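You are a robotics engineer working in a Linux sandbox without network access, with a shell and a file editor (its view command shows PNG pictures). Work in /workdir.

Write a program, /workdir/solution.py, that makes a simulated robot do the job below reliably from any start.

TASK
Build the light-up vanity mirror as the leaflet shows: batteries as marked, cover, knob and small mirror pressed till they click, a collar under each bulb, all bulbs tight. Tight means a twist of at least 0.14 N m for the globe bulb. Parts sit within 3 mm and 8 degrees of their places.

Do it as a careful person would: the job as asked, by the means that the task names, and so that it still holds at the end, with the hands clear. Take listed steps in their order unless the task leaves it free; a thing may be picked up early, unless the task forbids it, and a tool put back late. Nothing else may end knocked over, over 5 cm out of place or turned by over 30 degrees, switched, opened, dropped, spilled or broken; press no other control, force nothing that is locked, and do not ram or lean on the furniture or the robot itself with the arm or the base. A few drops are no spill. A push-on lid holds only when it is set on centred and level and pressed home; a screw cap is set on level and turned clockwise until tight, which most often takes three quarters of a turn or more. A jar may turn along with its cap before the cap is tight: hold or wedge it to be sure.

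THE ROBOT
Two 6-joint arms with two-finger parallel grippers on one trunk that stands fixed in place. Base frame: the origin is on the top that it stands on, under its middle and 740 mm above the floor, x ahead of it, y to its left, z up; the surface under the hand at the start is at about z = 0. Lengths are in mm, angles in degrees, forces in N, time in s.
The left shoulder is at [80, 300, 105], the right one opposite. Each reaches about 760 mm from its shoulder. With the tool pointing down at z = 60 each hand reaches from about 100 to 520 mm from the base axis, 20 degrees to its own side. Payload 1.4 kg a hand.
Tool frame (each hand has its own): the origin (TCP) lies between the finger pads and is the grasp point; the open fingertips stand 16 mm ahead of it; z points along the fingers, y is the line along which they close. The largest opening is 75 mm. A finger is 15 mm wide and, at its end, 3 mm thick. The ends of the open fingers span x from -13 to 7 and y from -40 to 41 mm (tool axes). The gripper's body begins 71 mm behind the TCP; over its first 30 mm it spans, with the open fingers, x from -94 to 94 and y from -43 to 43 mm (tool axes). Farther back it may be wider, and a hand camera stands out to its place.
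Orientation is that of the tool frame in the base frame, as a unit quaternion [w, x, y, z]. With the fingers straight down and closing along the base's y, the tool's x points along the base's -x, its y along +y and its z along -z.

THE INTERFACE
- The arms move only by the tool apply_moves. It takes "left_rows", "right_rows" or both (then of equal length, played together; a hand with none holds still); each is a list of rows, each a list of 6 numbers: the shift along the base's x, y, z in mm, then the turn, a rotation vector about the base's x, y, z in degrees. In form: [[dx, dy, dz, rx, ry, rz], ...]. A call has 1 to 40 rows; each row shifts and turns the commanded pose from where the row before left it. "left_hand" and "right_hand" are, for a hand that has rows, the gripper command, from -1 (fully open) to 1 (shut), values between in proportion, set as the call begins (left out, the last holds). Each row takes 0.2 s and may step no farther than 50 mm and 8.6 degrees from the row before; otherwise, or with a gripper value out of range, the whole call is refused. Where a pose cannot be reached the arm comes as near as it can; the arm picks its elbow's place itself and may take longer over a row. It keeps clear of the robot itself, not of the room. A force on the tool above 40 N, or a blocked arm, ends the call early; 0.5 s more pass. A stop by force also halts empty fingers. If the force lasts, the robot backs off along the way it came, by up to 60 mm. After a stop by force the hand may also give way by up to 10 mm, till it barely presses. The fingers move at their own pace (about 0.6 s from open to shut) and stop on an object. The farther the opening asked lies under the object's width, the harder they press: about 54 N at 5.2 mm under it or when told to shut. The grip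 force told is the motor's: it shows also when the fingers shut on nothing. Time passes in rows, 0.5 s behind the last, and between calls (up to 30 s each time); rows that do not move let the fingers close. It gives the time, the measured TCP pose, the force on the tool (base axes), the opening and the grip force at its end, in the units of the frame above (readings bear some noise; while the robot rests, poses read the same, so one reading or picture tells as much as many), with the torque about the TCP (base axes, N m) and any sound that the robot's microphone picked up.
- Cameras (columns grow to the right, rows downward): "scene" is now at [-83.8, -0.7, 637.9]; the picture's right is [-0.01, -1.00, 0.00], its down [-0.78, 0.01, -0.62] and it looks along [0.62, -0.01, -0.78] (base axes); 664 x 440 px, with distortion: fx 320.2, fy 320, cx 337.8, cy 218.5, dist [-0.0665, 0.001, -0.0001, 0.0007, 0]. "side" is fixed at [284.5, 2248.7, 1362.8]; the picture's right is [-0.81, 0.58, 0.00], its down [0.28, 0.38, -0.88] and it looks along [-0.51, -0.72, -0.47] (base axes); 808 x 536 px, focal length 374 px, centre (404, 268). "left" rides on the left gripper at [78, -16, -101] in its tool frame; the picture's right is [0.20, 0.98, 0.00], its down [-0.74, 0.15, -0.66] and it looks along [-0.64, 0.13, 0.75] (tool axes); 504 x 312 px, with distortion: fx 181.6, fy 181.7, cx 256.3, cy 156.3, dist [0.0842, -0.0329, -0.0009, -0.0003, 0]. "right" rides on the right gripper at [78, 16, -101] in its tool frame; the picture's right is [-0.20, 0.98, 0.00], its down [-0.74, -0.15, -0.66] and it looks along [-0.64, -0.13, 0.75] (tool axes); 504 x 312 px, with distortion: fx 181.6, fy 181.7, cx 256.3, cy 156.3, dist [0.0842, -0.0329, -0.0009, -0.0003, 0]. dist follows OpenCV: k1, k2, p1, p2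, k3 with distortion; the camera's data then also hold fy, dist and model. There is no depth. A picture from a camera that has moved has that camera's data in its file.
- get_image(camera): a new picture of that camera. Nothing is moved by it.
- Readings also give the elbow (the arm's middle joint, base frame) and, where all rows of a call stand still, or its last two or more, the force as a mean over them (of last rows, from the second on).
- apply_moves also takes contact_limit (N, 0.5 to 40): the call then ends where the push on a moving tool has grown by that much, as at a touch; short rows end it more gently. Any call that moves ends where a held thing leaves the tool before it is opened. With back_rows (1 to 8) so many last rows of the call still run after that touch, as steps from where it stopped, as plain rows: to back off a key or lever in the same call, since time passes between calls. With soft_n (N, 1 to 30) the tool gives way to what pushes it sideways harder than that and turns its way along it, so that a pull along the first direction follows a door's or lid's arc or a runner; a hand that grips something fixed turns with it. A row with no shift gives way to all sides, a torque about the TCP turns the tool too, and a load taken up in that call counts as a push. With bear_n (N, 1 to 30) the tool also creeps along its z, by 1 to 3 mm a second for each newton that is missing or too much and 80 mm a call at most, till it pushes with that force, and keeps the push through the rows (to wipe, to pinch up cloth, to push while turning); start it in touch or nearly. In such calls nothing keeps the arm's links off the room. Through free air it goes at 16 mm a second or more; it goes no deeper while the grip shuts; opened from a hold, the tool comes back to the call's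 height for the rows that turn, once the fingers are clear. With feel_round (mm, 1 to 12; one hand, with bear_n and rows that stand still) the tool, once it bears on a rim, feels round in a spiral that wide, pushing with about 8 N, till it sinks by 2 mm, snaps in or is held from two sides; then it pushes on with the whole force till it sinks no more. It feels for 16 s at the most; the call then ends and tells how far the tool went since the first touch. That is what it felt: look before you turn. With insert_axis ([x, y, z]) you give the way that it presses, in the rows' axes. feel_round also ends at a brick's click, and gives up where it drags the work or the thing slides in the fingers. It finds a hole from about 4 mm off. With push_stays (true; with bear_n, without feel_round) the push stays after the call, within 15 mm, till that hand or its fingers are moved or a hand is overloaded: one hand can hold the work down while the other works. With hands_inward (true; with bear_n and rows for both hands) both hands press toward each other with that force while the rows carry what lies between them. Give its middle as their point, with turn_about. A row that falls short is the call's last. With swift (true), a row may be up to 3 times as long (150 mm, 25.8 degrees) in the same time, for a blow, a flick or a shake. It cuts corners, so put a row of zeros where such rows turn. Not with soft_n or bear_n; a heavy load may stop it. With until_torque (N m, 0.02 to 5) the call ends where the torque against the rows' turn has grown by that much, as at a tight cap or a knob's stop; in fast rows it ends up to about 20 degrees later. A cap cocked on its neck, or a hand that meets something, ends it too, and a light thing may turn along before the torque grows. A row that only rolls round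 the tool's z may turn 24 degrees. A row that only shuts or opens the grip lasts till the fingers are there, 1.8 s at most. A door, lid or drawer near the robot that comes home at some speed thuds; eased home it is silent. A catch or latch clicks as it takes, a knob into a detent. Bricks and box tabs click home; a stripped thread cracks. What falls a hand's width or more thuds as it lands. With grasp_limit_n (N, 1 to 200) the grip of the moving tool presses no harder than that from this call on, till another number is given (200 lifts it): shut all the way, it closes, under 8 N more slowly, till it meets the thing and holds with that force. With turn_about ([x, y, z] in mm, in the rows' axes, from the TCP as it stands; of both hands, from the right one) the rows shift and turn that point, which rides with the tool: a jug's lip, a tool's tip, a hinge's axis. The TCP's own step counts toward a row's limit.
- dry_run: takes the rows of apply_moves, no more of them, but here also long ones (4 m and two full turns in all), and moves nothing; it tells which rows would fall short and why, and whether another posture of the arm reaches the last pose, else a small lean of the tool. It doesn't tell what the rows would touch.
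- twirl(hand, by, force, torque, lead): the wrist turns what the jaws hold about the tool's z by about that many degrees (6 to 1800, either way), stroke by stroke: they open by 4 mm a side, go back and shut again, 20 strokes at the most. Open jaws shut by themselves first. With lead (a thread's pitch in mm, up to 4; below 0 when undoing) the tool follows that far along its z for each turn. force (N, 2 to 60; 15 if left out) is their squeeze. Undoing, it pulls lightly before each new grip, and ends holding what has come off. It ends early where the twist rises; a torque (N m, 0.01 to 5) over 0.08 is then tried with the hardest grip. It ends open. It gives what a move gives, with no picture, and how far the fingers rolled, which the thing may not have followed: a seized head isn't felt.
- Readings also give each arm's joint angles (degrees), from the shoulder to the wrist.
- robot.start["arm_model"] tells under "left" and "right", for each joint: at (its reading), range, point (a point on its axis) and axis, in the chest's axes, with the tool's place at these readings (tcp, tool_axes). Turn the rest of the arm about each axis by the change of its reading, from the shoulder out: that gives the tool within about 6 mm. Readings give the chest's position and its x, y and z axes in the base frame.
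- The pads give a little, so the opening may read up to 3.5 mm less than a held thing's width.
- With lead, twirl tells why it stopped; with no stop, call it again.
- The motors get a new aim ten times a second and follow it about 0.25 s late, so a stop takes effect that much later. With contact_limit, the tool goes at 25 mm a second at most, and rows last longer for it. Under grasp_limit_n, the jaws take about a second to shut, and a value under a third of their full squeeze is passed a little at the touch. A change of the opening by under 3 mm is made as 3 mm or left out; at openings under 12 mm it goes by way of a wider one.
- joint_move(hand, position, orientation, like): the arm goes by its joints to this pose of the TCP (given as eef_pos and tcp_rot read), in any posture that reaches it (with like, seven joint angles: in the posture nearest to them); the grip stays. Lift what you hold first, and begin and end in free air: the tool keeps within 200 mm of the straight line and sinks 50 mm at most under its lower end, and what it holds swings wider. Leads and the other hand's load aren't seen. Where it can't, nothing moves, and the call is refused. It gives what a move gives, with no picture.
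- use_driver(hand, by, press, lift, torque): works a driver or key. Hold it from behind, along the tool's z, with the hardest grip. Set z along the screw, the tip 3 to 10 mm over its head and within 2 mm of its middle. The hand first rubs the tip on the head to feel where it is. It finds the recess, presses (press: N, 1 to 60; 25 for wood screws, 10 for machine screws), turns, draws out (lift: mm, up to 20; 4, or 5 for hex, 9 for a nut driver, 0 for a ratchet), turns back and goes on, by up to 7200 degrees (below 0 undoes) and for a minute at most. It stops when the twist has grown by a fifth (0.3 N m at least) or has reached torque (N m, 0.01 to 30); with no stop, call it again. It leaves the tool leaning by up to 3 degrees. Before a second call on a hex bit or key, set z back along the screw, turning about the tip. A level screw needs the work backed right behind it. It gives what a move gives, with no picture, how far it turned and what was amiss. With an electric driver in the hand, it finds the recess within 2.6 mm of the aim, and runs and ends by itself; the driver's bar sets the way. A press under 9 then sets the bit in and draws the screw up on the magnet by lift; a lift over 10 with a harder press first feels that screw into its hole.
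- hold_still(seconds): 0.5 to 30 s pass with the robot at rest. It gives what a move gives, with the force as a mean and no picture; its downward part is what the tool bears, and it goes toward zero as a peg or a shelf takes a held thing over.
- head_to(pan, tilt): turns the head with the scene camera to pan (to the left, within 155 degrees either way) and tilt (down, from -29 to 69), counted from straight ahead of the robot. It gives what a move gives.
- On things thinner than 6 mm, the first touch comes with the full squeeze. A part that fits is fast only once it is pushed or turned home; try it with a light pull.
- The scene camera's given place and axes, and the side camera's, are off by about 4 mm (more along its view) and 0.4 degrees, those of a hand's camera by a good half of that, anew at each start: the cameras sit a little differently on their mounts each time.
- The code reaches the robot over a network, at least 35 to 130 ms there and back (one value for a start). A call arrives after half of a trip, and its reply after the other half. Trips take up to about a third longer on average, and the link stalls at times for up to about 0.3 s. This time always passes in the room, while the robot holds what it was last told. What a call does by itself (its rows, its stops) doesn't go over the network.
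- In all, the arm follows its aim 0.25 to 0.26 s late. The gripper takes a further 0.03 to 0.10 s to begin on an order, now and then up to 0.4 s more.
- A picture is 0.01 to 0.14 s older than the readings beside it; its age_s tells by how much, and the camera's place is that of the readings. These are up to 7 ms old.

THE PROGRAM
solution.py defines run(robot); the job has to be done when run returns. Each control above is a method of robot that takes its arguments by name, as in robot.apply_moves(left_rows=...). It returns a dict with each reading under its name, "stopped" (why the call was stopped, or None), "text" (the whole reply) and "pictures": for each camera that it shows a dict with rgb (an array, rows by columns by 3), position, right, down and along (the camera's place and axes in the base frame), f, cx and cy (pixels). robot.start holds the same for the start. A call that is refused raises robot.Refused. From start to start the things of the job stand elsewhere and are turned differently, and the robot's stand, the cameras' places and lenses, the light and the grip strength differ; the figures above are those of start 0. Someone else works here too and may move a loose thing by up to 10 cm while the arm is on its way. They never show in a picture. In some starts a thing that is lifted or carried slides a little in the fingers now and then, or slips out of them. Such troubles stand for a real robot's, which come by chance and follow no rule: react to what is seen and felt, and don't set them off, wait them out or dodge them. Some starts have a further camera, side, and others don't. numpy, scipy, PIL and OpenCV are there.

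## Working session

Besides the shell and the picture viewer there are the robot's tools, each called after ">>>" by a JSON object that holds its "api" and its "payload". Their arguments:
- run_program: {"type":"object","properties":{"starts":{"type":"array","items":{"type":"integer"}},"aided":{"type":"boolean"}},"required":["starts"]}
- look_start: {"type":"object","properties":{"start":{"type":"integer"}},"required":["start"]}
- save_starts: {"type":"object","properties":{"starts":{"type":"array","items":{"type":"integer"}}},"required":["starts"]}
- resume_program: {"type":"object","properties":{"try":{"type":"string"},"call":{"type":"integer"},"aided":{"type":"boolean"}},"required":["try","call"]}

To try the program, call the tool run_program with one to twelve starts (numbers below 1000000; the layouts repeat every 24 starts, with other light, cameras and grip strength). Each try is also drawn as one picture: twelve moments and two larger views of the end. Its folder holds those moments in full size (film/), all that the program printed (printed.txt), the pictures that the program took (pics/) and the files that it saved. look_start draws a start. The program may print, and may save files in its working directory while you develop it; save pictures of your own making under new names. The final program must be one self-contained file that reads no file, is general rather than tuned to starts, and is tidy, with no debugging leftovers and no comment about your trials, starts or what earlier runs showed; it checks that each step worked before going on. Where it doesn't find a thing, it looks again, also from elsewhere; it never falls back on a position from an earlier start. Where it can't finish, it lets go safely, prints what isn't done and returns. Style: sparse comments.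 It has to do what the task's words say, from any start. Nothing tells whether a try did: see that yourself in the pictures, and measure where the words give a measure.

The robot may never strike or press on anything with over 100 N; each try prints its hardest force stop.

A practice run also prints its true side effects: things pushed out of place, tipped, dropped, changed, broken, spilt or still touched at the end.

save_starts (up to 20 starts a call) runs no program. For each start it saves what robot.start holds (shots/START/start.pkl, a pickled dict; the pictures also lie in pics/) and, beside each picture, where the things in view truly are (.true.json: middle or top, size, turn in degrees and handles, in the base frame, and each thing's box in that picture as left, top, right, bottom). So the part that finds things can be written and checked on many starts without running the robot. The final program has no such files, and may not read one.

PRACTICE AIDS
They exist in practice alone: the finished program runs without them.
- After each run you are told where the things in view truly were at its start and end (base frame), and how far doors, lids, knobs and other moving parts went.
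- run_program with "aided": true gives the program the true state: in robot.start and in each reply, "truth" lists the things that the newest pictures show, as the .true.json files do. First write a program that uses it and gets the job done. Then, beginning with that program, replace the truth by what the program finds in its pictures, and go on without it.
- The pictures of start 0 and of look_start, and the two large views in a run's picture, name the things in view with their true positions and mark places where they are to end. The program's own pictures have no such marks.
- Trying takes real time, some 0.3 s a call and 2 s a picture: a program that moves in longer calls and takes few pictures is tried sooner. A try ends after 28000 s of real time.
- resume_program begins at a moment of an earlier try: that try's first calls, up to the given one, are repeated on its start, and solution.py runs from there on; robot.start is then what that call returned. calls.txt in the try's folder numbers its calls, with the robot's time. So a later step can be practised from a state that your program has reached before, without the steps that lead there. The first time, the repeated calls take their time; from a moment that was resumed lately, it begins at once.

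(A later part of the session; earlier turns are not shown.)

View /workdir/v/a.png

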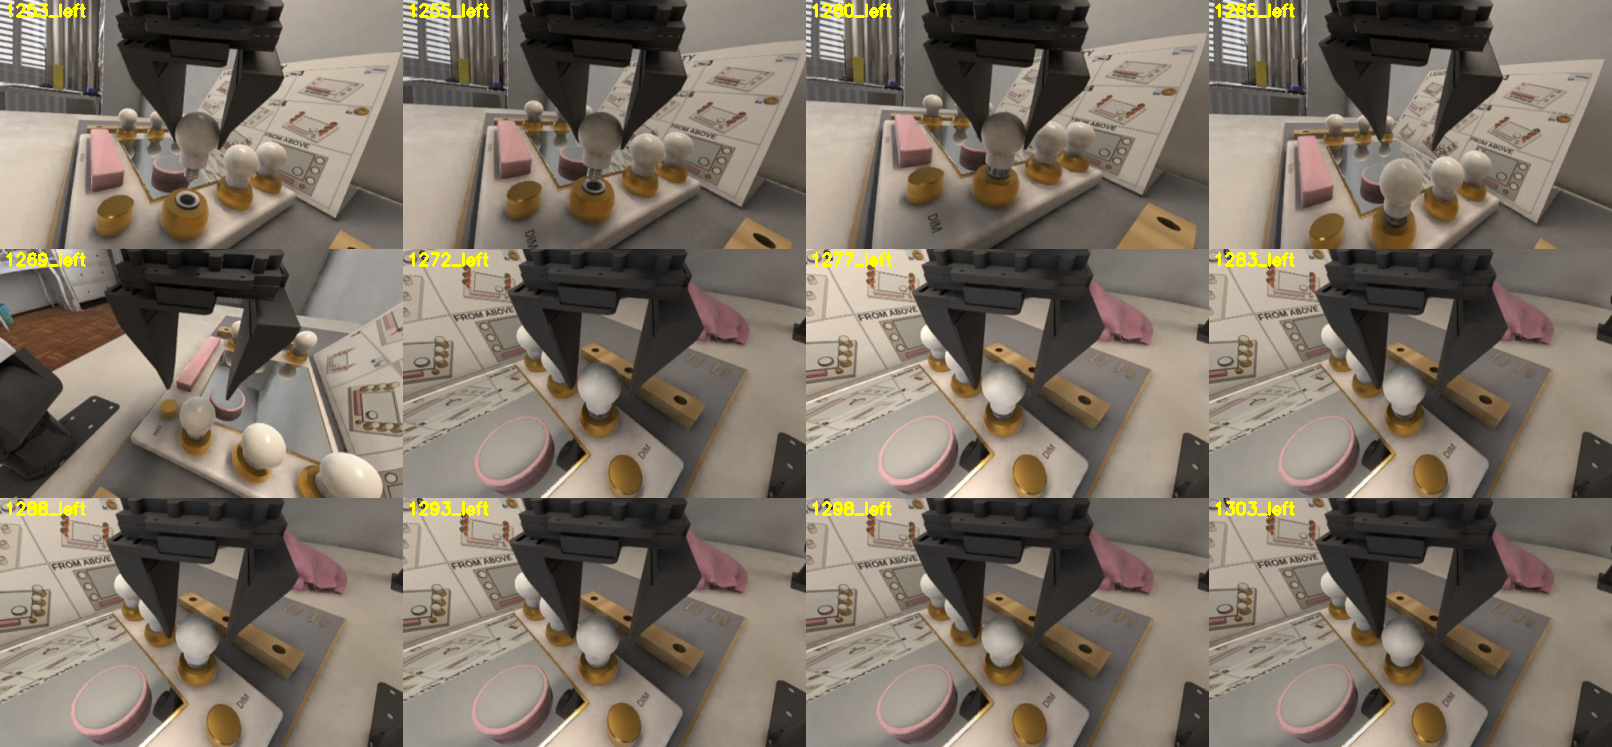

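View /workdir/v/b.png

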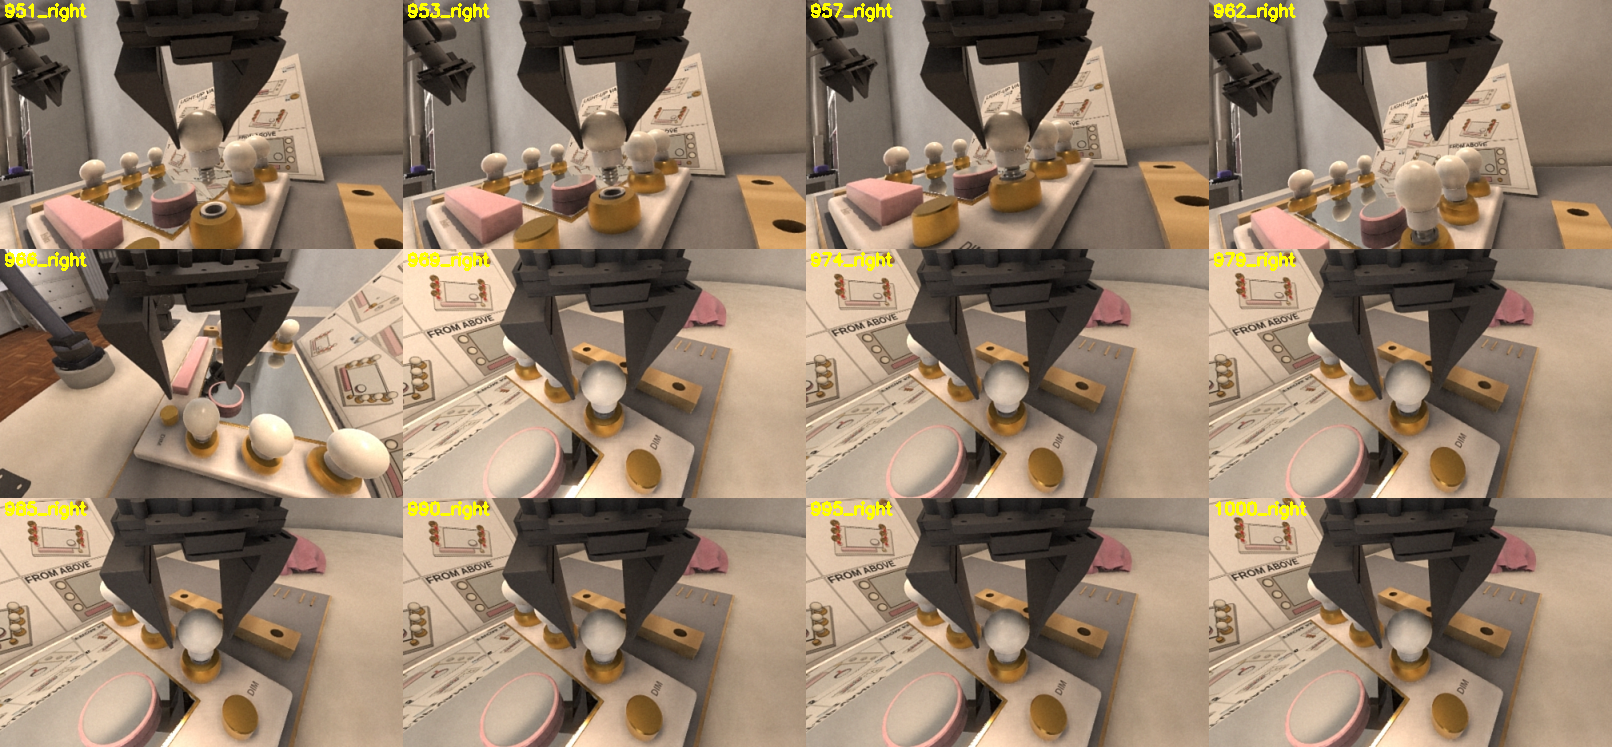

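```bash
cd /workdir; cat dev/harness.py | head -150; grep -n "" runs/044_start95/log.txt | cut -c1-220 | tail -150
```

```text
# ======== development harness
import pickle, traceback, time, os
LOG=open('log.txt','w')
def log(*a):
    with np.printoptions(precision=1,suppress=True,linewidth=200): print(*a,file=LOG,flush=True)
TN={'globe bulb':'Bulb','dimmer knob':'Knob','battery':'Battery','magnifying mirror':'Mirror','battery cover':'Cover','bulb collar':'Collar'}
FRT=np.array([(345,70),(295,220),(345,-230),(295,120),(345,20),(345,170),(345,120),(295,320),(295,520)])
def six(T): return np.r_[T[:3,3],heading(T[:3,0]),angle(T[:3,2],Z)]
def centre(p,T): return apply(T,[(0,0,-13 if isinstance(p,Bulb) else 0)])[0]
class Spy:
    def __init__(s,robot): s.r=robot; s.n=0; s.last=None; s.start=robot.start; s.Refused=robot.Refused; s.clock=0; s.truth=None
    def __getattr__(s,k):
        f=getattr(s.r,k)
        def g(*a,**kw):
            t0=time.time()
            try: r=s.last=f(*a,**kw)
            except s.Refused as e: log('   REFUSED',k,str(e)[:200]); raise
            SPENT[k]=SPENT.get(k,0)+np.array([1,time.time()-t0]); s.n+=1; s.clock=r.get('clock',s.clock)
            if k=='get_image': s.truth=r.get('truth')
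            odd={x:r[x] for x in r if x not in s.start and x not in ('truth','taken','stops so far') and 'joints allow' not in x and 'mean force' not in x}
            if k!='dry_run' and (r.get('stopped') or odd): log('   call',s.n,k,odd or r.get('stopped'))
            return r
        return g
def pack(v): return dict(n=v.n,h=v.arm.name,state=v.state,opening=v.opening,T=v.T,local=v.local,quality=v.quality,depth=cv2.imencode('.png',v.depth.astype(np.uint16))[1],truth=v.truth,held=v.held,mount=v.mount,frame=v.frame,fits=v.fits)
HOVER=[]; _glide=Arm.glide
def glide(s,route,step=32,*a,**k):
    b=(s.name,JOB.robot.n,step,s.command.copy(),s.read.copy(),s.angles(),np.array(route[-1]),s.drag.copy()); r=_glide(s,route,step,*a,**k)
    if step<=3: HOVER.append(b+(s.command.copy(),s.read.copy(),s.angles()))
    return r
Arm.glide=glide
_resync=Arm.resync
def resync(s):
    b=s.read.copy(); c=JOB.robot.clock; _resync(s)
    if abs(s.read-b).max()>.35: log('  resync',s.name,s.read-b,'lead',s.command-s.read,'%.1fs'%(JOB.robot.clock-c))
Arm.resync=resync
import resource
OUT=[]; SPENT={}; VIEWS=[]; _fit=fit_part; _print=print
def fit_part(part,T,views,*a):
    r=_fit(part,T,views,*a)
    if views and hasattr(views[-1],'fits') and True: views[-1].fits[1:]=[]; views[-1].fits.append((type(part).__name__,inv(views[-1].T)@r[0],r[1]))
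    return r
def print(*a,**k):
    if 'file' not in k: log('PRINT',*a)
    if isinstance(sys.exc_info()[1],(ValueError,IndexError)): log('BUG',traceback.format_exc())
    _print(*a,**k)
_Assembly=Assembly
class Assembly(_Assembly):
    def origin(s): return np.r_[FRT[norm(FRT-s.board[:2,3],axis=1).argmin()],0]
    def true(s,part,local):
        c=[(np.array(t['centre'])-s.origin(),t) for t in s.robot.truth or [] if TN.get(t['name'])==type(part).__name__]
        if not c: return ''
        c,t=min(c,key=lambda c:norm(c[0]-centre(part,local))); return 'true %s y%.0f t%.0f'%(c.astype(int).tolist(),t['yaw'],t['tilt'])
    def snap(s,arm):
        v=super().snap(arm); v.n=s.robot.n; v.truth=s.robot.truth; v.held=arm.held and arm.held.name; v.mount=arm.mount(); v.frame=s.frame(); v.fits=[]
        VIEWS.append(v)
        while len(VIEWS)>2+len(OUT): OUT.append(pack(VIEWS[len(OUT)])); VIEWS[len(OUT)-1]=None
        return v
    def scan(s,cells,views=()):
        old=s.loose(); super().scan(cells,views); F=inv(s.frame())
        log('SCAN',len(cells),'call',s.robot.n,' '.join('%s%.0f(%d,%d,%d)'%(p.name[:3],100*p.score,*(F@p.T)[:3,3].round()) for p in s.loose() if p not in old))
    def choose(s,seat):
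        s.plans=getattr(s,'plans',0)+1
        t=time.process_time(); plan,final=super().choose(seat); p=plan.part
        log('PLAN' if final else 'RELAY',p.name,plan.arm.name,'cost %.0f spread %.0f tilts %.0f %.0f'%(plan.cost,plan.grasp.spread,angle((p.T@plan.grasp.T)[:3,2],-Z),angle((plan.goal@plan.grasp.T)[:3,2],-Z)),six(inv(s.frame())@p.T),'->',(inv(s.frame())@plan.goal)[:3,3],'%.0fs'%(time.process_time()-t),'call',s.robot.n)
        return plan,final
    def spot(s,part,view):
        try: super().spot(part,view)
        finally: view.fits.insert(0,(type(part).__name__,inv(view.T)@part.T,part.score)); L=inv(s.frame())@part.T; log('  spot',view.n,'%.2f'%part.score,centre(part,L),'t%.0f'%angle(L[:3,2],Z),s.true(part,L))
    def grip(s,arm,opening,force=200):
        super().grip(arm,opening,force)
        if force==8: log('  shut',arm.opening,'z %.1f'%arm.tool()[2,3],s.miss)
    def weigh(s,arm,view,*a):
        super().weigh(arm,view,*a); p=arm.held; near=copy.copy(view); near.T=arm.mount(); view.fits.insert(0,(type(p).__name__,inv(arm.mount())@p.T,_fit(p,p.T,[near],p.T,[.05]*6,(2,))[1]))
        if view.n!=getattr(s,'sighting',None): log('  weigh',view.n,gap(p.T,inv(p.grasp.T)),'%.2f'%view.fits[0][2],arm.opening)
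    def sight(s,arm,*a):
        s.sighting=s.robot.n+1; v=super().sight(arm,*a); p=arm.held
        if p: L=s.seen(arm); log('  sight',v.n,centre(p,L),'lean %.1f'%s.lean(p,L),s.true(p,L),'| %d/%d %.2f'%(*v.quality[:2],v.fits[0][2]))
        return v
    def go(s,arm,T,step=14,**k):
        r=super().go(arm,T,step,**k)
        if arm.held and step<4: log('    go',six(s.seen(arm)),arm.reply[arm.name+'_ft_force'])
        if step==7:
            s.miss=gap(arm.tool(),T)[:3]
            if s.miss[2]>3: log('  SHORT',s.robot.n,s.miss,'tool',six(arm.tool()),'tips z %.1f'%apply(arm.tool(),[(2,0,16)])[0,2],'F',arm.reply[arm.name+'_ft_force'],'lead',arm.command-arm.read,'a',arm.read)
        return r
    def peck(s,arm,aim):
        n=s.robot.n; super().peck(arm,aim); log('    peck',s.robot.n-n,aim[:3,3],'->',six(s.seen(arm)),arm.reply[arm.name+'_ft_force'])
    def press(s,arm):
        n=s.robot.n; super().press(arm); log('  press','clicked' if arm.clicked else 'NO CLICK',s.robot.n-n-1,six(s.seen(arm)) if arm.held else 'tips')
    def stroke(s,arm,T):
        t=super().stroke(arm,T); s.tw=getattr(s,'tw',[])+[t]; return t
    def screw(s,part):
        s.tw=[]; r=super().screw(part); log('  screw',r,part.turned,'idle %.2f'%s.tw[0],' '.join('%.0f'%(100*t) for t in s.tw[2::2]),s.true(part,part.place)); return r
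    def confirm(s,arm,part):
        r=super().confirm(arm,part); v=VIEWS[-1]; L=inv(s.frame())@v.T@v.fits[-1][1]; log('  confirm',v.n,r,'%.2f'%v.fits[-1][2],gap(L,part.sitting())[:3],'%.1f'%s.lean(part,L),s.true(part,part.place)); return r
    def drag_plan(s,part):
        r=super().drag_plan(part); log('DRAG',part.name,r[0].name,six(inv(s.frame())@part.T),r[2],'call',s.robot.n); return r
    def hover(s,*a):
        n=s.robot.n; super().hover(*a)
        if s.robot.n-n>3: log('  HOVER again',n,s.robot.n)
    def reframe(s):
        n=s.robot.n; b=s.x[-3:].copy()
        try: super().reframe()
        finally:
            if s.robot.n-n>3 or norm((s.x[-3:]-b)[:2])>2: log('  REFRAME',n,s.robot.n,s.x[-3:]-b,VIEWS[-1].sure,np.array(VIEWS[-1].quality))
    def recover(s):
        global TROUBLES; TROUBLES+=1
        if TROUBLES>MAXT: raise RuntimeError('too many troubles')
        super().recover()
    def unfold(s):
        if not RESUME: super().unfold()
    def prepare(s):
        if not RESUME: return super().prepare()
        st=pickle.load(open(RESUME,'rb')); now=s.robot.r.start; s.__dict__.update(st)
        for a in s.arms: a.robot=s.robot; a.errors=s.x[s.slots[a.name][0]:s.slots[a.name][-1]+1]
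        s.snags=getattr(s,'snags',[]); s.missed=getattr(s,'missed',[])
        for p in s.parts:
            if not hasattr(p,'fast'): p.fast=p.place is not None; p.turned=0
        s.robot.n=int(RESUME.split('/')[-1].split('.')[0])
    def fill(s,seat):
        if seat.done() or (ONLY and not ONLY(s.seats.index(seat))): return
        for a in s.arms: a.robot=None; a.reply={k:v for k,v in a.reply.items() if k!='pictures'}
        pickle.dump({k:v for k,v in s.__dict__.items() if k not in ('robot','mishaps')},open('%d.state'%s.robot.n,'wb'))
        for a in s.arms: a.robot=s.robot
        log('== seat',s.seats.index(seat),seat.kind.name,'call',s.robot.n,'clock',s.robot.clock,'frame',s.x[-3:],*[(a.drag*100).T.astype(int).tolist() for a in s.arms if s.seats.index(seat)%6==0])
        super().fill(seat)
        if s.seats.index(seat)%6==0: log('MB',resource.getrusage(0).ru_maxrss//1024)
    def __init__(s,robot):
        global JOB; JOB=s
        global RESUME
        if robot.start['clock']>5:
            import glob
            def dist(f):
                r=max((a.reply for a in pickle.load(open(f,'rb'))['arms']),key=lambda r:r['clock'])
                return abs(r['clock']-robot.start['clock'])+sum(norm(np.subtract(r[k],robot.start[k])) for k in ('left_eef_pos','right_eef_pos'))
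            RESUME=min(glob.glob('/workdir/runs/*/*.state'),key=dist)
            log('RESUME',RESUME)
        if RESUME: robot.start=pickle.load(open(os.path.dirname(RESUME)+'/start.pkl','rb'))
        pickle.dump(robot.start,open('start.pkl','wb')); super().__init__(robot)
for _c in (Battery,Cover,Knob,Mirror,Collar,Bulb,Arm,Seat,Grasp): _c.__module__='kit'
import types, sys
sys.modules['kit']=_m=types.ModuleType('kit'); _m.__dict__.update({c.__name__:c for c in (Battery,Cover,Knob,Mirror,Collar,Bulb,Arm,Seat,Grasp)})
TROUBLES=0; MAXT=5; RESUME=None; ONLY=None; _run=run
def run(robot):
    t=time.time()
    try: _run(Spy(robot))
    except Exception: log(traceback.format_exc()); _print(traceback.format_exc()[-400:])
    B=JOB; log('END call',B.robot.n,'clock',B.robot.clock,'real %.0f'%(time.time()-t),'cpu %.0f'%time.process_time(),'MB',resource.getrusage(0).ru_maxrss//1024)
1:PRINT trying again: the mirror frame is not to be seen
2:SCAN 729 call 92 col86(-236,224,10) cov80(-45,408,15) col76(200,-266,16) col75(165,327,18) col69(21,314,17) bul66(111,-279,27) bul65(144,-347,26) bul62(96,380,29) kno61(-126,-484,7) sma58(131,-430,17) bat57(43,-458,10)
3:== seat 6 collar call 92 clock 247.7 frame [296.2 506.8  -1.9] [[26, 31, 19, 52, 47, 39], [0, -16, 12, 4, -15, -3]] [[23, 31, 21, 54, 59, 34], [13, -13, 0, -1, -19, 14]]
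4:PLAN collar left cost 17 spread 64 tilts 10 10 [-124.7 -326.5   17.3    1.8    1.1] -> [ 97. 138.  39.] 1s call 92
5:  spot 96 0.78 [-124.3 -326.9   16.7] t0 true [-125, -327, 17] y175 t0
6:  spot 98 0.85 [-123.9 -326.6   17.2] t1 true [-125, -327, 17] y175 t0
7:  shut 43.2 z 26.4 [-1.6  0.5 -0.4]
8:  weigh 103 [-1.   0.1 -2.   0.7 -0.7  0.3] 0.85 42.2
9:  sight 105 [ 97.3 137.7  77.1] lean 1.0 true [97, 138, 77] y129 t1 | 85/114 0.88
10:  sight 107 [ 96.1 138.5  66. ] lean 0.7 true [95, 139, 66] y129 t1 | 78/108 0.85
11:    peck 7 [ 97. 138.  59.] -> [ 96.6 134.8  57.9 -45.3   0.4] [-2.1, -2.5, 2.4]
12:    peck 3 [ 97.5 137.5  58. ] -> [ 98.5 136.9  50.8 -45.2   0.8] [-3.7, -1.8, -0.3]
13:    go [ 97.5 136.9  38.3 -44.8   0.4] [4.3, 3.6, 3.3]
14:  sight 119 [ 97.1 137.3  40.1] lean 3.0 true [97, 138, 39] y129 t1 | 74/110 0.72
15:    fix 124 True [-1.1 -1.3 -0.1] J3 -39
16:  confirm 124 True 0.77 [-0.2 -0.6 -0.2] 2.3 true [96, 138, 39] y128 t0
17:MB 367
18:== seat 10 collar call 124 clock 303.1 frame [300.9 505.4  -2.4]
19:PLAN collar left cost 8 spread 64 tilts 0 0 [-242.7  223.    10.     3.1    0.3] -> [-45. 138.  39.] 0s call 124
20:  spot 128 0.29 [-242.8  222.8    8.3] t1 true [-237, 224, 9] y-106 t0
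21:  spot 130 0.24 [-242.8  222.9    7.8] t1 true [-237, 224, 9] y-106 t0
22:  shut 42.6 z 16.9 [ 0.1 -1.  -0.3]
23:  weigh 135 [-3.4 -0.2 -4.1  0.   2.1 -0.2] 0.86 41.9
24:  sight 137 [-44.8 137.8  79.8] lean 0.3 true [-44, 137, 78] y-137 t1 | 112/136 0.86
25:  sight 139 [-44.2 136.1  67.7] lean 0.7 true [-43, 136, 66] y-138 t1 | 102/126 0.85
26:    peck 3 [-45. 138.  59.] -> [-44.4 138.   55.9 -30.3   0.5] [0.2, 0.1, 0.6]
27:    go [-45.9 137.9  40.4 -30.2   0.6] [-0.6, 1.0, 5.5]
28:  sight 144 [-45.6 137.9  40.9] lean 0.8 true [-45, 137, 39] y-137 t1 | 94/118 0.70
29:    fix 149 True [-0.4  0.1  0.1] J3 -12
30:  confirm 149 True 0.79 [ 0.6 -0.8  0.3] 1.7 true [-45, 138, 39] y-137 t0
31:== seat 12 bulb call 149 clock 336.4 frame [302.2 504.   -2.7] [[27, 27, 18, 49, 44, 38], [-1, -13, -15, 9, 0, 0]] [[23, 31, 21, 54, 59, 34], [13, -13, 0, -1, -19, 14]]
32:RELAY bulb left cost 61 spread 49 tilts 39 14 [ 84.5 383.7  29.5 -28.8  68.1] -> [-211.3   20.8   20. ] 5s call 149
33:  spot 153 0.68 [ 81.6 387.8  24.6] t73 true [85, 385, 25] y165 t74
34:  spot 155 0.67 [ 81.8 397.6  28.8] t73 true [85, 385, 25] y165 t74
35:PRINT trying again: out of reach
36:  resync right [-0.1 -0.2  0.4 -0.4 -0.3 -0.1] lead [ 0.3 -0.5  0.3 -0.2 -0.8  0. ] 0.8s
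37:RELAY bulb left cost 68 spread 51 tilts 44 7 [ 93.8 394.2  32.5 -29.2  73.2] -> [-214.3  141.    20. ] 5s call 162
38:  spot 166 0.57 [ 97.4 395.2  24.1] t74 true [85, 385, 25] y165 t74
39:PRINT trying again: the bulb lies otherwise
40:PLAN bulb left cost 81 spread 50 tilts 51 25 [ 95.9 382.9  28.  -40.7  73.8] -> [ 97. 138.  78.] 5s call 172
41:  spot 176 0.44 [ 84.6 404.8  21.8] t73 true [85, 385, 25] y165 t74
42:PRINT trying again: the bulb lies otherwise
43:  spot 184 0.52 [ 85.6 386.9  24.2] t73 true [85, 385, 25] y165 t74
44:PRINT trying again: the bulb lies otherwise
45:RELAY bulb left cost 104 spread 51 tilts 35 7 [ 96.9 382.4  28.  -41.1  73.1] -> [-211.8   21.1   20. ] 5s call 190
46:  spot 194 0.76 [ 84.6 389.9  25.4] t73 true [85, 385, 25] y165 t74
47:  spot 196 0.66 [ 83.1 396.1  27.5] t73 true [85, 385, 25] y165 t74
48:PRINT trying again: out of reach
49:SCAN 871 call 223 kno93(-127,-486,9) bat92(-42,-434,16) bat87(25,-393,16) bat86(42,-460,13) col86(166,330,16) cov80(-44,407,18) bul80(143,-350,27) col79(21,315,18) col79(-9,-319,18) sma73(130,-432,17) bul73(109,-281,3
50:PLAN bulb left cost 109 spread 50 tilts 40 35 [ 170.   260.3   28.  -130.7   73.5] -> [ 97. 138.  78.] 10s call 223
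51:  spot 227 0.32 [182.6 277.1  25.7] t74 true [177, 268, 25] y50 t74
52:PRINT trying again: the bulb lies otherwise
53:RELAY bulb left cost 110 spread 49 tilts 47 15 [ 96.3 383.6  28.  -11.2  72.6] -> [-212.3   81.1   20. ] 5s call 232
54:  spot 236 0.20 [ 84.9 390.6  27.9] t73 true [85, 385, 25] y165 t74
55:PRINT trying again: the bulb is gone
56:  resync left [-0.   0.1 -0.8  0.6  0.1 -0. ] lead [ 0.2  1.1 -1.1  0.6 -0.2 -0.1] 0.8s
57:SCAN 99 call 248 col92(166,329,17) cov85(-45,407,16) bul81(169,259,29) col80(21,315,17) bul79(97,382,29)
58:RELAY bulb left cost 73 spread 49 tilts 47 15 [ 96.9 382.   28.8 -16.4  72.8] -> [-211.2   21.    20. ] 5s call 248
59:  resync left [-0.   0.4  0.1 -0.1  0.  -0.1] lead [ 0.2  0.7  0.2 -0.4 -0.3  0.2] 7.0s
60:  spot 252 0.21 [ 95.7 394.9  27.9] t74 true [85, 385, 25] y165 t74
61:PRINT trying again: the bulb lies otherwise
62:  resync left [ 0.   0.7 -1.9  0.9 -0.  -0. ] lead [-0.2  0.7 -0.2  0.4  0.3  0.1] 0.8s
63:RELAY bulb left cost 70 spread 51 tilts 38 35 [ 169.4  259.    28.9 -130.3   74. ] -> [-212.4   80.9   20. ] 6s call 258
64:  spot 262 0.69 [178.  278.2  27.9] t75 true [177, 268, 25] y50 t74
65:  spot 264 0.62 [177.5 276.6  27.5] t74 true [177, 268, 25] y50 t74
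66:  shut 38.7 z 38.9 [-0.6  1.   1.5]
67:  weigh 269 [ 1.1  0.4 -2.3 -0.4  3.9  0.4] 0.38 39.0
68:  weigh 271 [ 0.4  0.1 -1.8 -0.1  5.1  0.9] 0.35 39.0
69:PLAN bulb left cost 39 spread 60 tilts 22 55 [ 109.4 -281.4   29.6 -109.4   72.5] -> [ 97. 138.  78.] 31s call 276
70:  spot 280 0.78 [ 113.4 -268.4   24.3] t73 true [113, -268, 25] y73 t74
71:  spot 282 0.78 [ 113.9 -268.3   23.7] t73 true [113, -268, 25] y73 t74
72:  SHORT 283 [-0.5  1.4  3.3] tool [397.9 219.5  34.3  79.4 157.4] tips z 20.1 F [-3.4, -0.3, 5.2] lead [ 0.   1.   0.6 -1.3 -0.2  0.1] a [-29.   13.7  26.6  38.4  22.5  82.2]
73:  shut 39.0 z 32.4 [-0.5  1.4  3.3]
74:  weigh 287 [ 0.   0.2  0.3  0.6  1.2 -0.4] 0.72 39.0
75:  sight 289 [ 98.5 140.  103.2] lean 2.1 true [99, 138, 104] y-106 t1 | 47/63 0.62
76:  sight 291 [ 95.4 137.3  88.3] lean 1.8 true [96, 135, 89] y-105 t2 | 41/75 0.62
77:    peck 4 [ 97.  138.   93.5] -> [ 96.7 140.2  91.   74.9   0.3] [-2.0, -0.5, 2.0]
78:    go [ 97.4 140.   86.2  74.8   0.4] [0.9, -0.3, 6.3]
79:  sight 297 [ 96.9 139.3  73.2] lean 1.2 true [97, 137, 73] y-106 t0 | 31/64 0.55
80:    fix 302 True [ 0.1  0.  -0.1] J3 4
81:  confirm 302 True 0.64 [ 0.1 -0.6  1.1] 1.0 true [97, 137, 73] y-106 t0
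82:    fix 306 True [-2.3 -9.3 -2.4] J3 -56
83:    fix 308 True [-1.6 -7.9 -2. ] J3 -54
84:    fix 310 True [-1.5 -1.7 -0.7] J3 -42
85:    fix 312 True [-1.4 -1.5 -0.3] J3 -40
86:    fix 317 True [-1.5 -0.5 -0.2] J3 -39
87:    fix 322 True [-1.3 -0.8 -0.3] J3 -39
88:    fix 327 True [-1.2 -0.2  0.1] J3 -38
89:    fix 332 True [-0.5 -0.1  0. ] J3 -37
90:    fix 337 True [-0.4  0.2  0.3] J3 -36
91:    fix 342 True [-0.3  0.1  0.1] J3 -35
92:    fix 347 True [ 0.1 -0.2  0.3] J3 -35
93:    fix 352 True [-0.2 -0.2  0.3] J3 -35
94:    fix 357 True [0.1 0.2 0.2] J3 -16
95:  screw True 1150 idle 0.01 7 4 11 4 7 8 6 12 44 45 true [97, 137, 65] y-106 t0
96:MB 367
97:== seat 16 bulb call 362 clock 840.5 frame [302.9 504.8  -2.7]
98:PLAN bulb left cost 29 spread 60 tilts 33 40 [-213.2   80.    20.   169.3   73.5] -> [-45. 138.  78.] 0s call 362
99:  resync left [ 0.1  0.7 -1.   0.4 -0.   0. ] lead [ 0.   1.  -1.   0.8 -0.1 -0. ] 1.1s
100:  spot 366 0.73 [-202.2   89.5   16.5] t73 true [-201, 90, 16] y4 t74
101:  spot 368 0.74 [-201.9   89.5   16.6] t73 true [-201, 90, 16] y4 t74
102:  shut 39.0 z 21.5 [-0.3  0.3  0.7]
103:  weigh 373 [ 1.3  0.3 -0.9  0.1  1.5  0. ] 0.59 39.0
104:  sight 375 [-45.7 136.4 102.8] lean 1.1 true [-45, 136, 102] y-98 t1 | 38/52 0.56
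105:  sight 377 [-46.2 136.4  89.1] lean 1.1 true [-46, 137, 87] y-98 t0 | 44/60 0.47
106:    peck 4 [-45.  138.   93.5] -> [-44.6 137.2  87.9  74.8   1.1] [-1.4, -2.8, 1.8]
107:    go [-45.9 137.5  87.9  74.8   0.5] [2.6, 2.0, 5.0]
108:  sight 383 [-44.9 135.8  74.7] lean 1.1 true [-45, 138, 73] y-98 t0 | 42/58 0.51
109:    fix 388 True [-0.1  0.2  0.2] J3 16
110:  confirm 388 True 0.59 [ 0.   1.2 -0.3] 2.7 true [-45, 138, 73] y-98 t0
111:    fix 392 True [0.3 0.  0.1] J3 -26
112:    fix 394 True [-0.4  0.3  0.3] J3 -18
113:    fix 396 True [ 0.1 -0.2 -0. ] J3 -12
114:    fix 398 True [-0.3 -0.5 -0.1] J3 -12
115:    fix 403 True [ 0.  -0.1 -0.2] J3 -12
116:    fix 408 True [ 0.2 -0.3 -0.1] J3 -12
117:    fix 413 True [ 0.1 -0.1 -0.1] J3 -12
118:    fix 418 True [ 0.3 -0.4 -0.1] J3 -11
119:    fix 423 True [ 0.4 -0.4  0. ] J3 -11
120:    fix 428 True [ 0.1 -0.1 -0.1] J3 -11
121:    fix 433 True [0.1 0.5 0. ] J3 -11
122:    fix 438 True [-0.   0.5  0.3] J3 -12
123:  screw True 1150 idle 0.04 11 9 8 4 7 -4 33 44 42 true [-45, 138, 65] y-98 t0
124:PRINT the mirror is built
125:END call 448 clock 1025.6 real 1336 cpu 126 MB 367
```

```bash
cd /workdir; cat src/f_bench.py src/f_find.py
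```

```text
# ------------------------------------- the bench: what is where, and getting about

class Bench:
    """Tracks the frame and the arms' errors in one Kalman filter, and plans free moves."""

    def __init__(self, robot):
        self.robot, self.random = robot, np.random.default_rng(0)
        n = len(ERROR_MEAN)
        self.x = np.r_[ERROR_MEAN, ERROR_MEAN, 0, 0, 0]
        self.P = np.diag(np.r_[ERROR_SD, ERROR_SD, 0, 0, 0] ** 2)
        self.slots = {'left': np.arange(n), 'right': np.arange(n, 2 * n)}
        self.arms = [Arm(robot, 'left', self.x[:n]), Arm(robot, 'right', self.x[n:2 * n])]
        self.board, self.surveyed, self.parts, self.seats = None, False, [], []
        self.suspects, self.missed, self.snags, self.searches = [], [], [], 0
        self.mishaps = (Trouble, robot.Refused, ValueError, IndexError)
        for arm in self.arms:
            self.gauge(arm, robot.start['pictures'][arm.name]['rgb'])

    def frame(self, x=None):
        x = self.x[-3:] if x is None else x
        return pose((x[0], x[1], 0)) @ turn(Z, x[2])

    def doubt(self, shift, spin):
        self.P[-3:, -3:] += np.diag([shift, shift, spin]) ** 2

    def other(self, arm):
        return self.arms[arm is self.arms[0]]

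    def nearest(self, T):
        return min(self.arms, key=lambda arm: norm((T - arm.foot)[:2, 3]))

    def arm_solids(self, arm, a):
        balls = body_balls(arm, a, np.array([[-10, 0, -80, 115.]]))
        return [Solid(pose(ball[:3]), (0, 0, 0), ball[3]) for ball in balls]

    def solids(self, arm, without=()):
        solids = [Solid(pose((-10, 0, 300)), (60, 300))]
        for a in self.arms:
            solids += [Solid(a.base() @ pose((5, 0, 70)), (52, 70)), Solid(a.base(), (24, 79, 47), 25)]
        if arm:
            solids += self.arm_solids(self.other(arm), self.other(arm).angles())
        if self.board is None:
            return solids + [Solid(pose(), (900, 1500, 125)), Solid(pose((1000, 0, 0)), (490, 1500, 280))]
        solids += board_solids(self.board) + frame_solids(self.frame())
        if arm:
            leaflet = board_solids(self.board)[1]
            solids += [Solid(leaflet.T, leaflet.half, 18), *clutter(self.board)]
            solids += [Solid(pose(), (900, 1500, 90))] * (not self.surveyed)
        return solids + [s for part in self.parts if part not in without and not part.holder
                         for s in part.solids()]

    def hand(self, arm, opening=None):
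        balls = hand_balls(arm, arm.opening if opening is None else opening)
        return np.vstack([balls, carried(arm.held.T, arm.held.balls)]) if arm.held else balls

    def room(self, arm, a, hand=None, solids=None):
        hand = self.hand(arm) if hand is None else hand
        outer = clearance(body_balls(arm, a, hand), self.solids(arm) if solids is None else solids)
        return np.minimum(outer, inner_room(a, hand) + 10)

    def route(self, arm, goal):
        """The shortest path in joint angles that keeps clear, else the least tight one, else None."""
        start, hand, solids = arm.angles(), self.hand(arm), self.solids(arm)
        ends = self.room(arm, np.array([start, goal]), hand, solids)
        inside = lambda a: np.clip(a, LOW + 4, HIGH - 4)
        up = lambda a, k: inside(a + k * np.array([0, -1, -.2, .2, 0, 0]))
        folded = lambda a: np.r_[a[0], HOME[1:4], a[4:]]
        near = lambda a, spread: inside(a + self.random.normal(0, spread, 6))
        vias = [[]] + [via for k in (4, 9, 16, 26) for via in
                       ([up(start, k)], [up(goal, k)], [up(start, k), up(goal, k)],
                        [up((start + goal) / 2, k)], [up(start, k), folded(goal)],
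                        [folded(start), up(goal, k)])]
        vias += [[up(start, k), folded(start), folded(goal), up(goal, k)] for k in (9, 22)]
        vias += [[up(start, 5), near((start + goal) / 2, 25), up(goal, 5)] for _ in range(40)]
        vias += [[near(up(start, 16), 7), near(arm.home, 15), near(up(goal, 16), 7)] for _ in range(20)]
        corners = [np.array([start, *via, goal]) for via in vias]
        best = (-14, None)
        for c in sorted(corners, key=lambda c: norm(np.diff(c, axis=0) * [1, 1, 1, .6, .5, .4], axis=1).sum()):
            path = np.vstack([np.linspace(a, b, int(abs(b - a).max() / 2.5) + 2)[1:] for a, b in zip(c, c[1:])])
            way = np.cumsum(norm(np.diff(forward(np.vstack([start, path]))[:, :3, 3], axis=0), axis=1))
            need = np.minimum(26, np.minimum(ends[0] + .25 * way, ends[1] + .25 * (way[-1] - way)))
            spare = (self.room(arm, path, hand, solids) - need).min()
            if spare > -3:
                return path
            if spare > best[0]:
                best = (spare, path)
        return best[1]

    def travel(self, arm, goal, rest=1):
        path = self.route(arm, goal)
        if path is None:
            raise Trouble('no free way')
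        arm.learn(arm.glide(path, rest=rest))

    def park(self, arm):
        if abs(arm.angles() - arm.home).max() > 4:
            self.travel(arm, arm.home, 0)

    def lookouts(self, arm, target, distance, tilt, count=2500):
        """Joint angles from which the camera sees the target above the fingertips."""
        draw = lambda a, b: self.random.uniform(a, b, count)
        T = (pose(target) @ turn(Z, draw(0, 360)) @ turn(Y, 180 - tilt * np.sqrt(draw(0, 1)))
             @ turn(Z, draw(0, 360)) @ pose(np.outer(draw(*distance), -Z))
             @ turn(X, draw(-28, -14)) @ turn(Y, draw(-22, 22)))
        a = arm.solve(T @ inv(arm.mount()))
        keep = (arm.margin(a) > 4) & (stretch(a) < .1)
        return a[keep], T[keep]

    def visit(self, arm, a, cost):
        """Go to the cheapest of these joint angles that there is a way to; tells whether there was one."""
        a = a[np.argsort(cost + .1 * norm((a - arm.angles()) * [1, 1, 1, .6, .5, .4], axis=1))][:600]
        for goal in a[self.room(arm, a) > 28][:18:3]:
            if (path := self.route(arm, goal)) is not None:
                arm.learn(arm.glide(path, rest=1))
                return True
        return False

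    def face(self, arm, target, distance, tilt=60):
        self.park(self.other(arm))
        a, T = self.lookouts(arm, target, distance, tilt)
        return self.visit(arm, a, angle(T[:, :3, 3] - target, Z))

    def blank(self, arm, rgb=None):
        view = View(arm, np.zeros((*arm.size, 3)) if rgb is None else rgb, arm.camera(arm.state(), arm.errors))
        view.block(carried(arm.tool(), group) for group in hand_groups(arm, arm.opening))
        return view

    def snap(self, arm):
        view = self.blank(arm, self.robot.get_image(camera=arm.name)['pictures'][arm.name]['rgb'])
        for a in self.arms:
            balls = body_balls(a, a.angles(), np.array([[-20, 0, -75, 95.]]))
            view.block([balls[:3], balls[3:8]] + ([] if a is arm else [balls[8:]]))
        return view

    def look(self, arm):
        view = self.snap(arm)
        self.register(view)
        return view

    def register(self, view, slack=1):
        """Correct the filter by the frame's edges, if the view shows enough of them."""
        arm, frame = view.arm, self.frame()
        slots = np.r_[self.slots[arm.name], np.arange(len(self.x) - 3, len(self.x))]
        self.P[slots[:6], slots[:6]] += .012 ** 2
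        self.doubt(.05, .02)
        seen_as = lambda x: frame @ inv(self.frame(x[-3:])) @ arm.camera(view.state, x[:-3])
        view.T = guess = seen_as(self.x[slots])
        view.local, view.sure = None, False
        H = np.zeros((6, len(self.x)))
        H[:, slots] = np.array([gap(seen_as(self.x[slots] + .01 * e), guess) for e in np.eye(len(slots))]).T / .01
        slack = max(slack, min(14, 30 * view.vagueness()))
        S = H @ self.P @ H.T + (slack * np.diag([.3] * 3 + [.07] * 3)) ** 2
        probes = apply(frame, PROBES)
        shown = view.shows(probes)
        if shown.sum() < 25:
            return False
        steps = self.random.multivariate_normal(np.zeros(6), S, 12)
        blur = np.mean([norm(view.project(probes[shown], moved(guess, s)) - view.project(probes[shown]), axis=1)
                        for s in steps])
        trial = copy.copy(view)
        trial.depth = view.depth.copy()
        trial.block([arm.held.spheres(arm.tool())] if arm.held else [])
        starts = [guess] + ([moved(guess, self.search(trial, S))] if blur > 4 else [])
        fits = [self.match(trial, start, S, (5, 3, 2, 2) if blur > 1.5 else (3, 2, 2)) for start in starts]
        T, told, good, total = max(fits, key=lambda fit: (fit[2] ** 2 / (fit[3] + 5)).sum())
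        step = gap(T, guess)
        view.quality = good.sum(), total.sum(), step @ np.linalg.solve(S, step)
        shift = norm(apply(T @ inv(guess), probes[shown]) - probes[shown], axis=1).mean()
        fair = good.sum() > max(20, .4 * total.sum()) and (good > .25 * (total - 3)).all()
        sure = good.sum() > .5 * total.sum() and (good > np.maximum(12, .45 * total)).all()
        if not (sure or fair and shift < 5) or view.quality[2] > 45:
            return False
        view.T, view.sure = T, sure
        gain = self.P @ H.T @ np.linalg.inv(S)
        self.x += gain @ step
        self.P -= gain @ (S - np.linalg.inv(np.linalg.inv(S) + told / 2)) @ gain.T
        self.P = (self.P + self.P.T) / 2
        view.local = inv(frame) @ view.T
        view.T = self.frame() @ view.local
        self.follow()
        return True

    def fitted(self):
        return [part for part in self.parts if part.place is not None]

    def follow(self):
        for part in self.fitted():
            part.T = self.frame() @ part.sitting()

    def match(self, view, start, S, reaches):
        """Fit the frame's edges from one start, leaving out what the parts hide."""
        trial = copy.copy(view)
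        trial.T, trial.depth = start, view.depth.copy()
        for part in self.parts:
            if not part.holder:
                ringed = isinstance(part, Collar) and part.place is not None
                trial.block([part.spheres(None)], np.max if ringed else np.min)
        result = fit_frame(trial, self.frame(), view.T, S, reaches)
        return trial.T, *result

    def search(self, view, S):
        """A rough camera correction, by ever narrower random draws."""
        mean, spread = np.zeros(6), S * 1.5
        for blur, count in ((3, 2500), (2, 1000), (1.5, 600), (1, 600)):
            steps = self.random.multivariate_normal(mean, spread, count)
            score = probe_scores(view, inv(moved(view.T, steps)) @ self.frame(), self.fitted(), blur)
            top = steps[np.argsort(-score)[:14]]
            mean, spread = top[0], np.cov(top.T) * .6 + spread * .03
        return mean

    def find_frame(self, view):
        """Look for the frame anywhere on the table."""
        spots = np.array(list(itertools.product(range(150, 560, 12), range(-800, 800, 12), range(-30, 31, 10))))
        spots = spots[view.shows(spots * [1, 1, 0])]
        frames = pose(spots * [1, 1, 0]) @ turn(Z, spots[:, 2])
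        score = np.concatenate([probe_scores(view, inv(view.T) @ T, self.fitted(), 2.5)
                                for T in np.array_split(frames, len(frames) // 2000 + 1)]) if len(spots) else []
        x, P = self.x.copy(), self.P.copy()
        for _ in range(3):
            if not len(spots) or score.max() < .3:
                break
            best = spots[score.argmax()]
            self.x[-3:], self.P[-3:], self.P[:, -3:] = best, 0, 0
            self.doubt(25, 5)
            self.follow()
            if self.register(view) and view.quality[0] > max(70, .55 * view.quality[1]):
                return True
            self.x[:], self.P, view.local, view.sure = x, P.copy(), None, False
            self.follow()
            score[norm(spots[:, :2] - best[:2], axis=1) < 40] = 0
        return False

    def balance(self, view):
        points = apply(self.frame(), PROBES[PROBE_TONES > 0])
        colours = sample(view.rgb, view.project(points[view.shows(points)]))
        view.arm.white = np.percentile(colours, 65, axis=0).astype(np.float32)
        view.maps = {}

    def gauge(self, arm, rgb):
        """Place the camera on the hand by the outline of the open fingers."""
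        slots, view = self.slots[arm.name][23:29], View(arm, rgb, arm.mount())
        points, tangents, outward = finger_edges(arm.opening)
        information, shift = np.diag(ERROR_SD[23:29] ** -2), np.zeros(6)
        for reach in (6, 4, 3, 2):
            found, n, strength, _ = view.edges(points, tangents, outward, 'light', 1, reach)
            residuals = lambda x: ((view.project(points, moved(view.T, x)) - found) * n).sum(1)[strength > .025]
            x, told, r = solve_pose(residuals, 6, information, -shift, reach / 5, 3)
            shift, view.T = shift + x, moved(view.T, x)
        if (abs(r) < .4).sum() > 35:
            self.x[slots] = shift
            self.P[np.ix_(slots, slots)] = np.linalg.inv(information + told / 2)

    def unfold(self):
        for arm in self.arms:
            arm.glide(np.linspace(arm.angles(), arm.angles() - [0, 12, 0, 0, 0, 0], 4)[1:])
            arm.glide(np.linspace(arm.angles(), arm.home, 20)[1:], **{f'{arm.name}_hand': .9})

    def calibrate(self):
        """Find the frame, and learn each arm's errors by looking at it from all round."""
        for y, x in ((150, 280), (450, 280), (-200, 280), (-500, 280), (0, 200), (300, 380), (650, 250),
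                     (-300, 380), (100, 400), (-700, 250)):
            arm = self.arms[y < 0]
            if self.face(arm, np.array([x, y, 0.]), (380, 460), 45) and self.find_frame(view := self.snap(arm)):
                break
            self.park(arm)
        else:
            raise Trouble('the mirror frame is not to be seen')
        self.board, views = self.frame(), [view]
        for arm in (arm, self.other(arm)):
            self.park(self.other(arm))
            taken = np.zeros((0, 6))
            for k in range(9):
                middle = apply(self.frame(), [(-30, 0, 30)])[0]
                a, T = self.lookouts(arm, middle, (340, 520) if k < 2 else (220, 420), 58, 6000)
                novelty = norm((a[:, None] - taken) * [1, 1, 1, 1, 1, .6], axis=2).min(1, initial=90)
                if not self.visit(arm, a, .025 * angle(T[:, :3, 3] - middle, Z) ** 2 - novelty):
                    continue
                view = self.snap(arm)
                if self.register(view):
                    self.balance(view)
                    views.append(view)
                    self.board = self.frame()
                taken = np.vstack([taken, arm.angles()])
                if sum(v.arm is arm for v in views) >= 6:
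                    break
        return views

    def cells(self, on_frame=False, beyond=0):
        cells = apply(self.board, spots(range(-320 - beyond, 281, 25), range(-525 - beyond, 526 + beyond, 25), 20))
        free = clearance(np.c_[cells + 40 * Z, 0 * cells[:, 0]][:, None], self.solids(None, self.parts)) > 0
        free &= np.min([norm(cells - arm.foot[:3, 3], axis=1) for arm in self.arms], 0) < 780
        free &= on_frame | (frame_solids(self.frame())[0].distance(cells) > 0)
        return cells[free & (cells[:, 0] > -.4 * beyond)]

    def survey(self, cells):
        """Pictures that show each of the cells from two or more places."""
        need, views = np.full(len(cells), 1.5), []

        def worth(T):
            sight = T[..., None, :3, 3] - cells
            far = norm(sight, axis=-1)
            hidden = np.any([board_solids(self.board)[1].distance(cells + k * sight) < 10 for k in (.15, .35, .6)], 0)
            return np.minimum(1, (330 / far) ** 2 * (sight[..., 2] / far) ** 1.5) * ~hidden

        for arm in sorted(self.arms, key=lambda a: abs(a.angles() - a.home).max() < 4):
            own = cells[:, 1] * arm.foot[1, 3] > 0
            if not own.any():
                continue
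            self.park(self.other(arm))
            targets = self.random.choice(cells[own], 70)
            a, T = map(np.concatenate, zip(*(self.lookouts(arm, t, (230, 380), 60, 150) for t in targets)))
            keep = self.random.permutation(len(a))[:500]
            keep = keep[self.room(arm, a[keep]) > 40]
            a, T = a[keep], T[keep]
            blank = self.blank(arm)
            p = apply(inv(T), cells)
            gives = worth(T) * blank.shows(apply(blank.T, p.reshape(-1, 3)).reshape(p.shape))
            gives *= gives > .15
            for _ in range(8 + len(cells) // 400):
                gain = np.minimum(gives, need)[:, own].sum(1)
                if not len(gain) or gain.max() < 9:
                    break
                best = (gain - .05 * norm(a - arm.angles(), axis=1)).argmax()
                if self.visit(arm, a[best, None], 0):
                    views.append(self.look(arm))
                    need = np.maximum(0, need - gives[best] * views[-1].shows(cells))
                gives[norm(T[:, :3, 3] - T[best, :3, 3], axis=1) < 70] = 0
        self.surveyed = True
        return views

    def floor(self, points):
        return support(self.board, self.frame(), points)

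    def ground(self):
        return board_solids(self.board) + frame_solids(self.frame())

    def settle(self, part, T, views, reaches):
        """Fit a resting part; it is taken to lie level unless it looks much more like being propped up."""
        floors = self.floor(apply(T, part.balls[:, :3]))
        rests = [pose((*T[:2, 3], floors.mean() + part.half)) @ turn(Z, heading(T[:3, 0]))]
        starts, loose, doubt = [T], rests[0], .1 * (np.ptp(floors) == 0)
        if isinstance(part, Bulb):
            for stand in self.stands():
                if norm(stand - T[:3, 3]) < 13:
                    mean = pose((*T[:2, 3], stand[2]))
                    return fit_part(part, pose(T[:3, 3]), views, mean, (9, 9, 2, .2, .2, .2), reaches)
            drops = {12.2, floors[0] - floors[-1] + 12.2}
            rests = [pose((*T[:2, 3], floors[0] + part.half)) @ turn(Z, heading(T[:3, 2]))
                     @ turn(Y, np.degrees(np.arccos(min(1, drop / 43)))) for drop in drops]
            starts, loose, doubt = [pose(T[:3, 3], rest[:3, :3]) for rest in rests], T, .17
        spread = (9, 9, 1.8 + 9 * max(view.vagueness() for view in views), 1.5, 1.5, 9)
        fits = [fit_part(part, S, views, rest, spread, reaches) for S, rest in zip(starts, rests)]
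        level = max(fits, key=lambda fit: fit[1])
        propped = fit_part(part, T, views, loose, (9, 9, 5, 12, 12, 9), (3, *reaches))
        if part.stem:
            room = clearance(carried(propped[0], part.balls)[:, None], self.ground())
            doubt += .03 * max(0, min(0, room[0]) - room[1:].min() - 4)
        return propped if propped[1] > level[1] + doubt else level

    def stands(self):
        """Where the globe of a loose, upright bulb can be."""
        return np.vstack([apply(self.board, [(*xy, 57) for xy in RACK_HOLES]),
                          apply(self.frame(), [(*xy, Bulb.lodge) for xy in SOCKETS])])

    def grounded(self, part):
        """The part's pose, lifted out of what it lies on."""
        floors = [s for s in self.solids(None, self.parts) if s.floor]
        return raised(part.T, max(0, -clearance(part.spheres(None), floors)))

    def candidates(self, kind, cells, views):
        rest = pose(cells + np.outer(self.floor(cells) + kind.half, Z))
        if kind is Bulb:
            holes = [p for p in self.stands() if norm(cells[:, :2] - p[:2], axis=1).min() < 15]
            p = np.vstack([rest[:, :3, 3], rest[:, :3, 3] + 13 * Z, *holes])
            p = p[colour_scores([('white', 1, 8 * circle(3))], pose(p), views) > .5]
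            score = globe_scores(p, views)
            return [T for i in peaks(score, p, 25, 12, .2) for T in neck_poses(p[i], views, self.ground())]
        if len(kind.yaws) > 1:
            middle = [(kind.marks[0][0], 1, np.array([(0, 0, kind.half / 2)]))]
            rest = rest[colour_scores(middle, rest, views) > .4]
            rest = rest[::1 + len(rest) // 1500]
            rest = (rest[:, None] @ turn(Z, kind.yaws)).reshape(-1, 4, 4)
        else:
            colour, _, points = kind.marks[0]
            rest = rest[colour_scores([(colour, 1, points[::4])], rest, views) > .15]
        score = colour_scores(kind.marks, rest, views)
        return [rest[i] for i in peaks(score, rest[:, :3, 3], 14, 2 * kind.count + 3, .25)]

    def examine(self, part, views, reaches=(3, 2, 2)):
        """Refit a resting part, and score how surely it lies there."""
        part.T, share = self.settle(part, part.T, views, reaches)
        part.score = share * min(1, colour_scores(part.marks, part.T[None], views)[0] + .25)
        return part.score

    def loose(self):
        return [part for part in self.parts if part.place is None and not part.holder]

    def detect(self, cells, views, kinds=KINDS):
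        """All loose parts that the views show near the cells, best first."""
        fine = (cells[:, None] * [1, 1, 0] + spots(*[np.arange(-10.5, 11, 4.2)] * 2, 0)).reshape(-1, 3)
        fixed = [s for s in self.solids(None, self.parts) if not s.floor]
        found, kept = [], []
        for kind in kinds:
            for part in map(kind, self.candidates(kind, fine, views)):
                near = best_views(part, part.T, views, 4)
                if not near or self.examine(part, near) < .2:
                    continue
                free = lambda solids: all(s.distance(part.T[:3, 3]) > part.half - 4 for s in solids)
                if (part.score > .5 or free(fixed)) and all(free(p.solids()) for p in self.fitted()):
                    found.append(part)
        for part in sorted(found, key=lambda p: -p.score):
            if not any(map(part.overlaps, kept)):
                kept.append(part)
        return kept

    def scan(self, cells, views=()):
        """Look the cells over and renew what is known of the loose parts there."""
        views = [*views, *self.survey(cells)]
        for view in views:
            view.T = view.arm.camera(view.state, view.arm.errors) if view.local is None else self.frame() @ view.local
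        found = self.detect(cells, views)
        for old in self.loose():
            same = [part for part in found if part.overlaps(old)]
            for part in same:
                part.failures = old.failures
            if same or norm(cells[:, :2] - old.T[:2, 3], axis=1).min() < 18:
                self.parts.remove(old)
        self.parts += found
        for kind in KINDS:
            same = sorted((p for p in self.parts if type(p) is kind), key=lambda p: -p.score - (p.place is not None))
            self.parts = [p for p in self.parts if p not in same[kind.count:] or p.score > .45]
```

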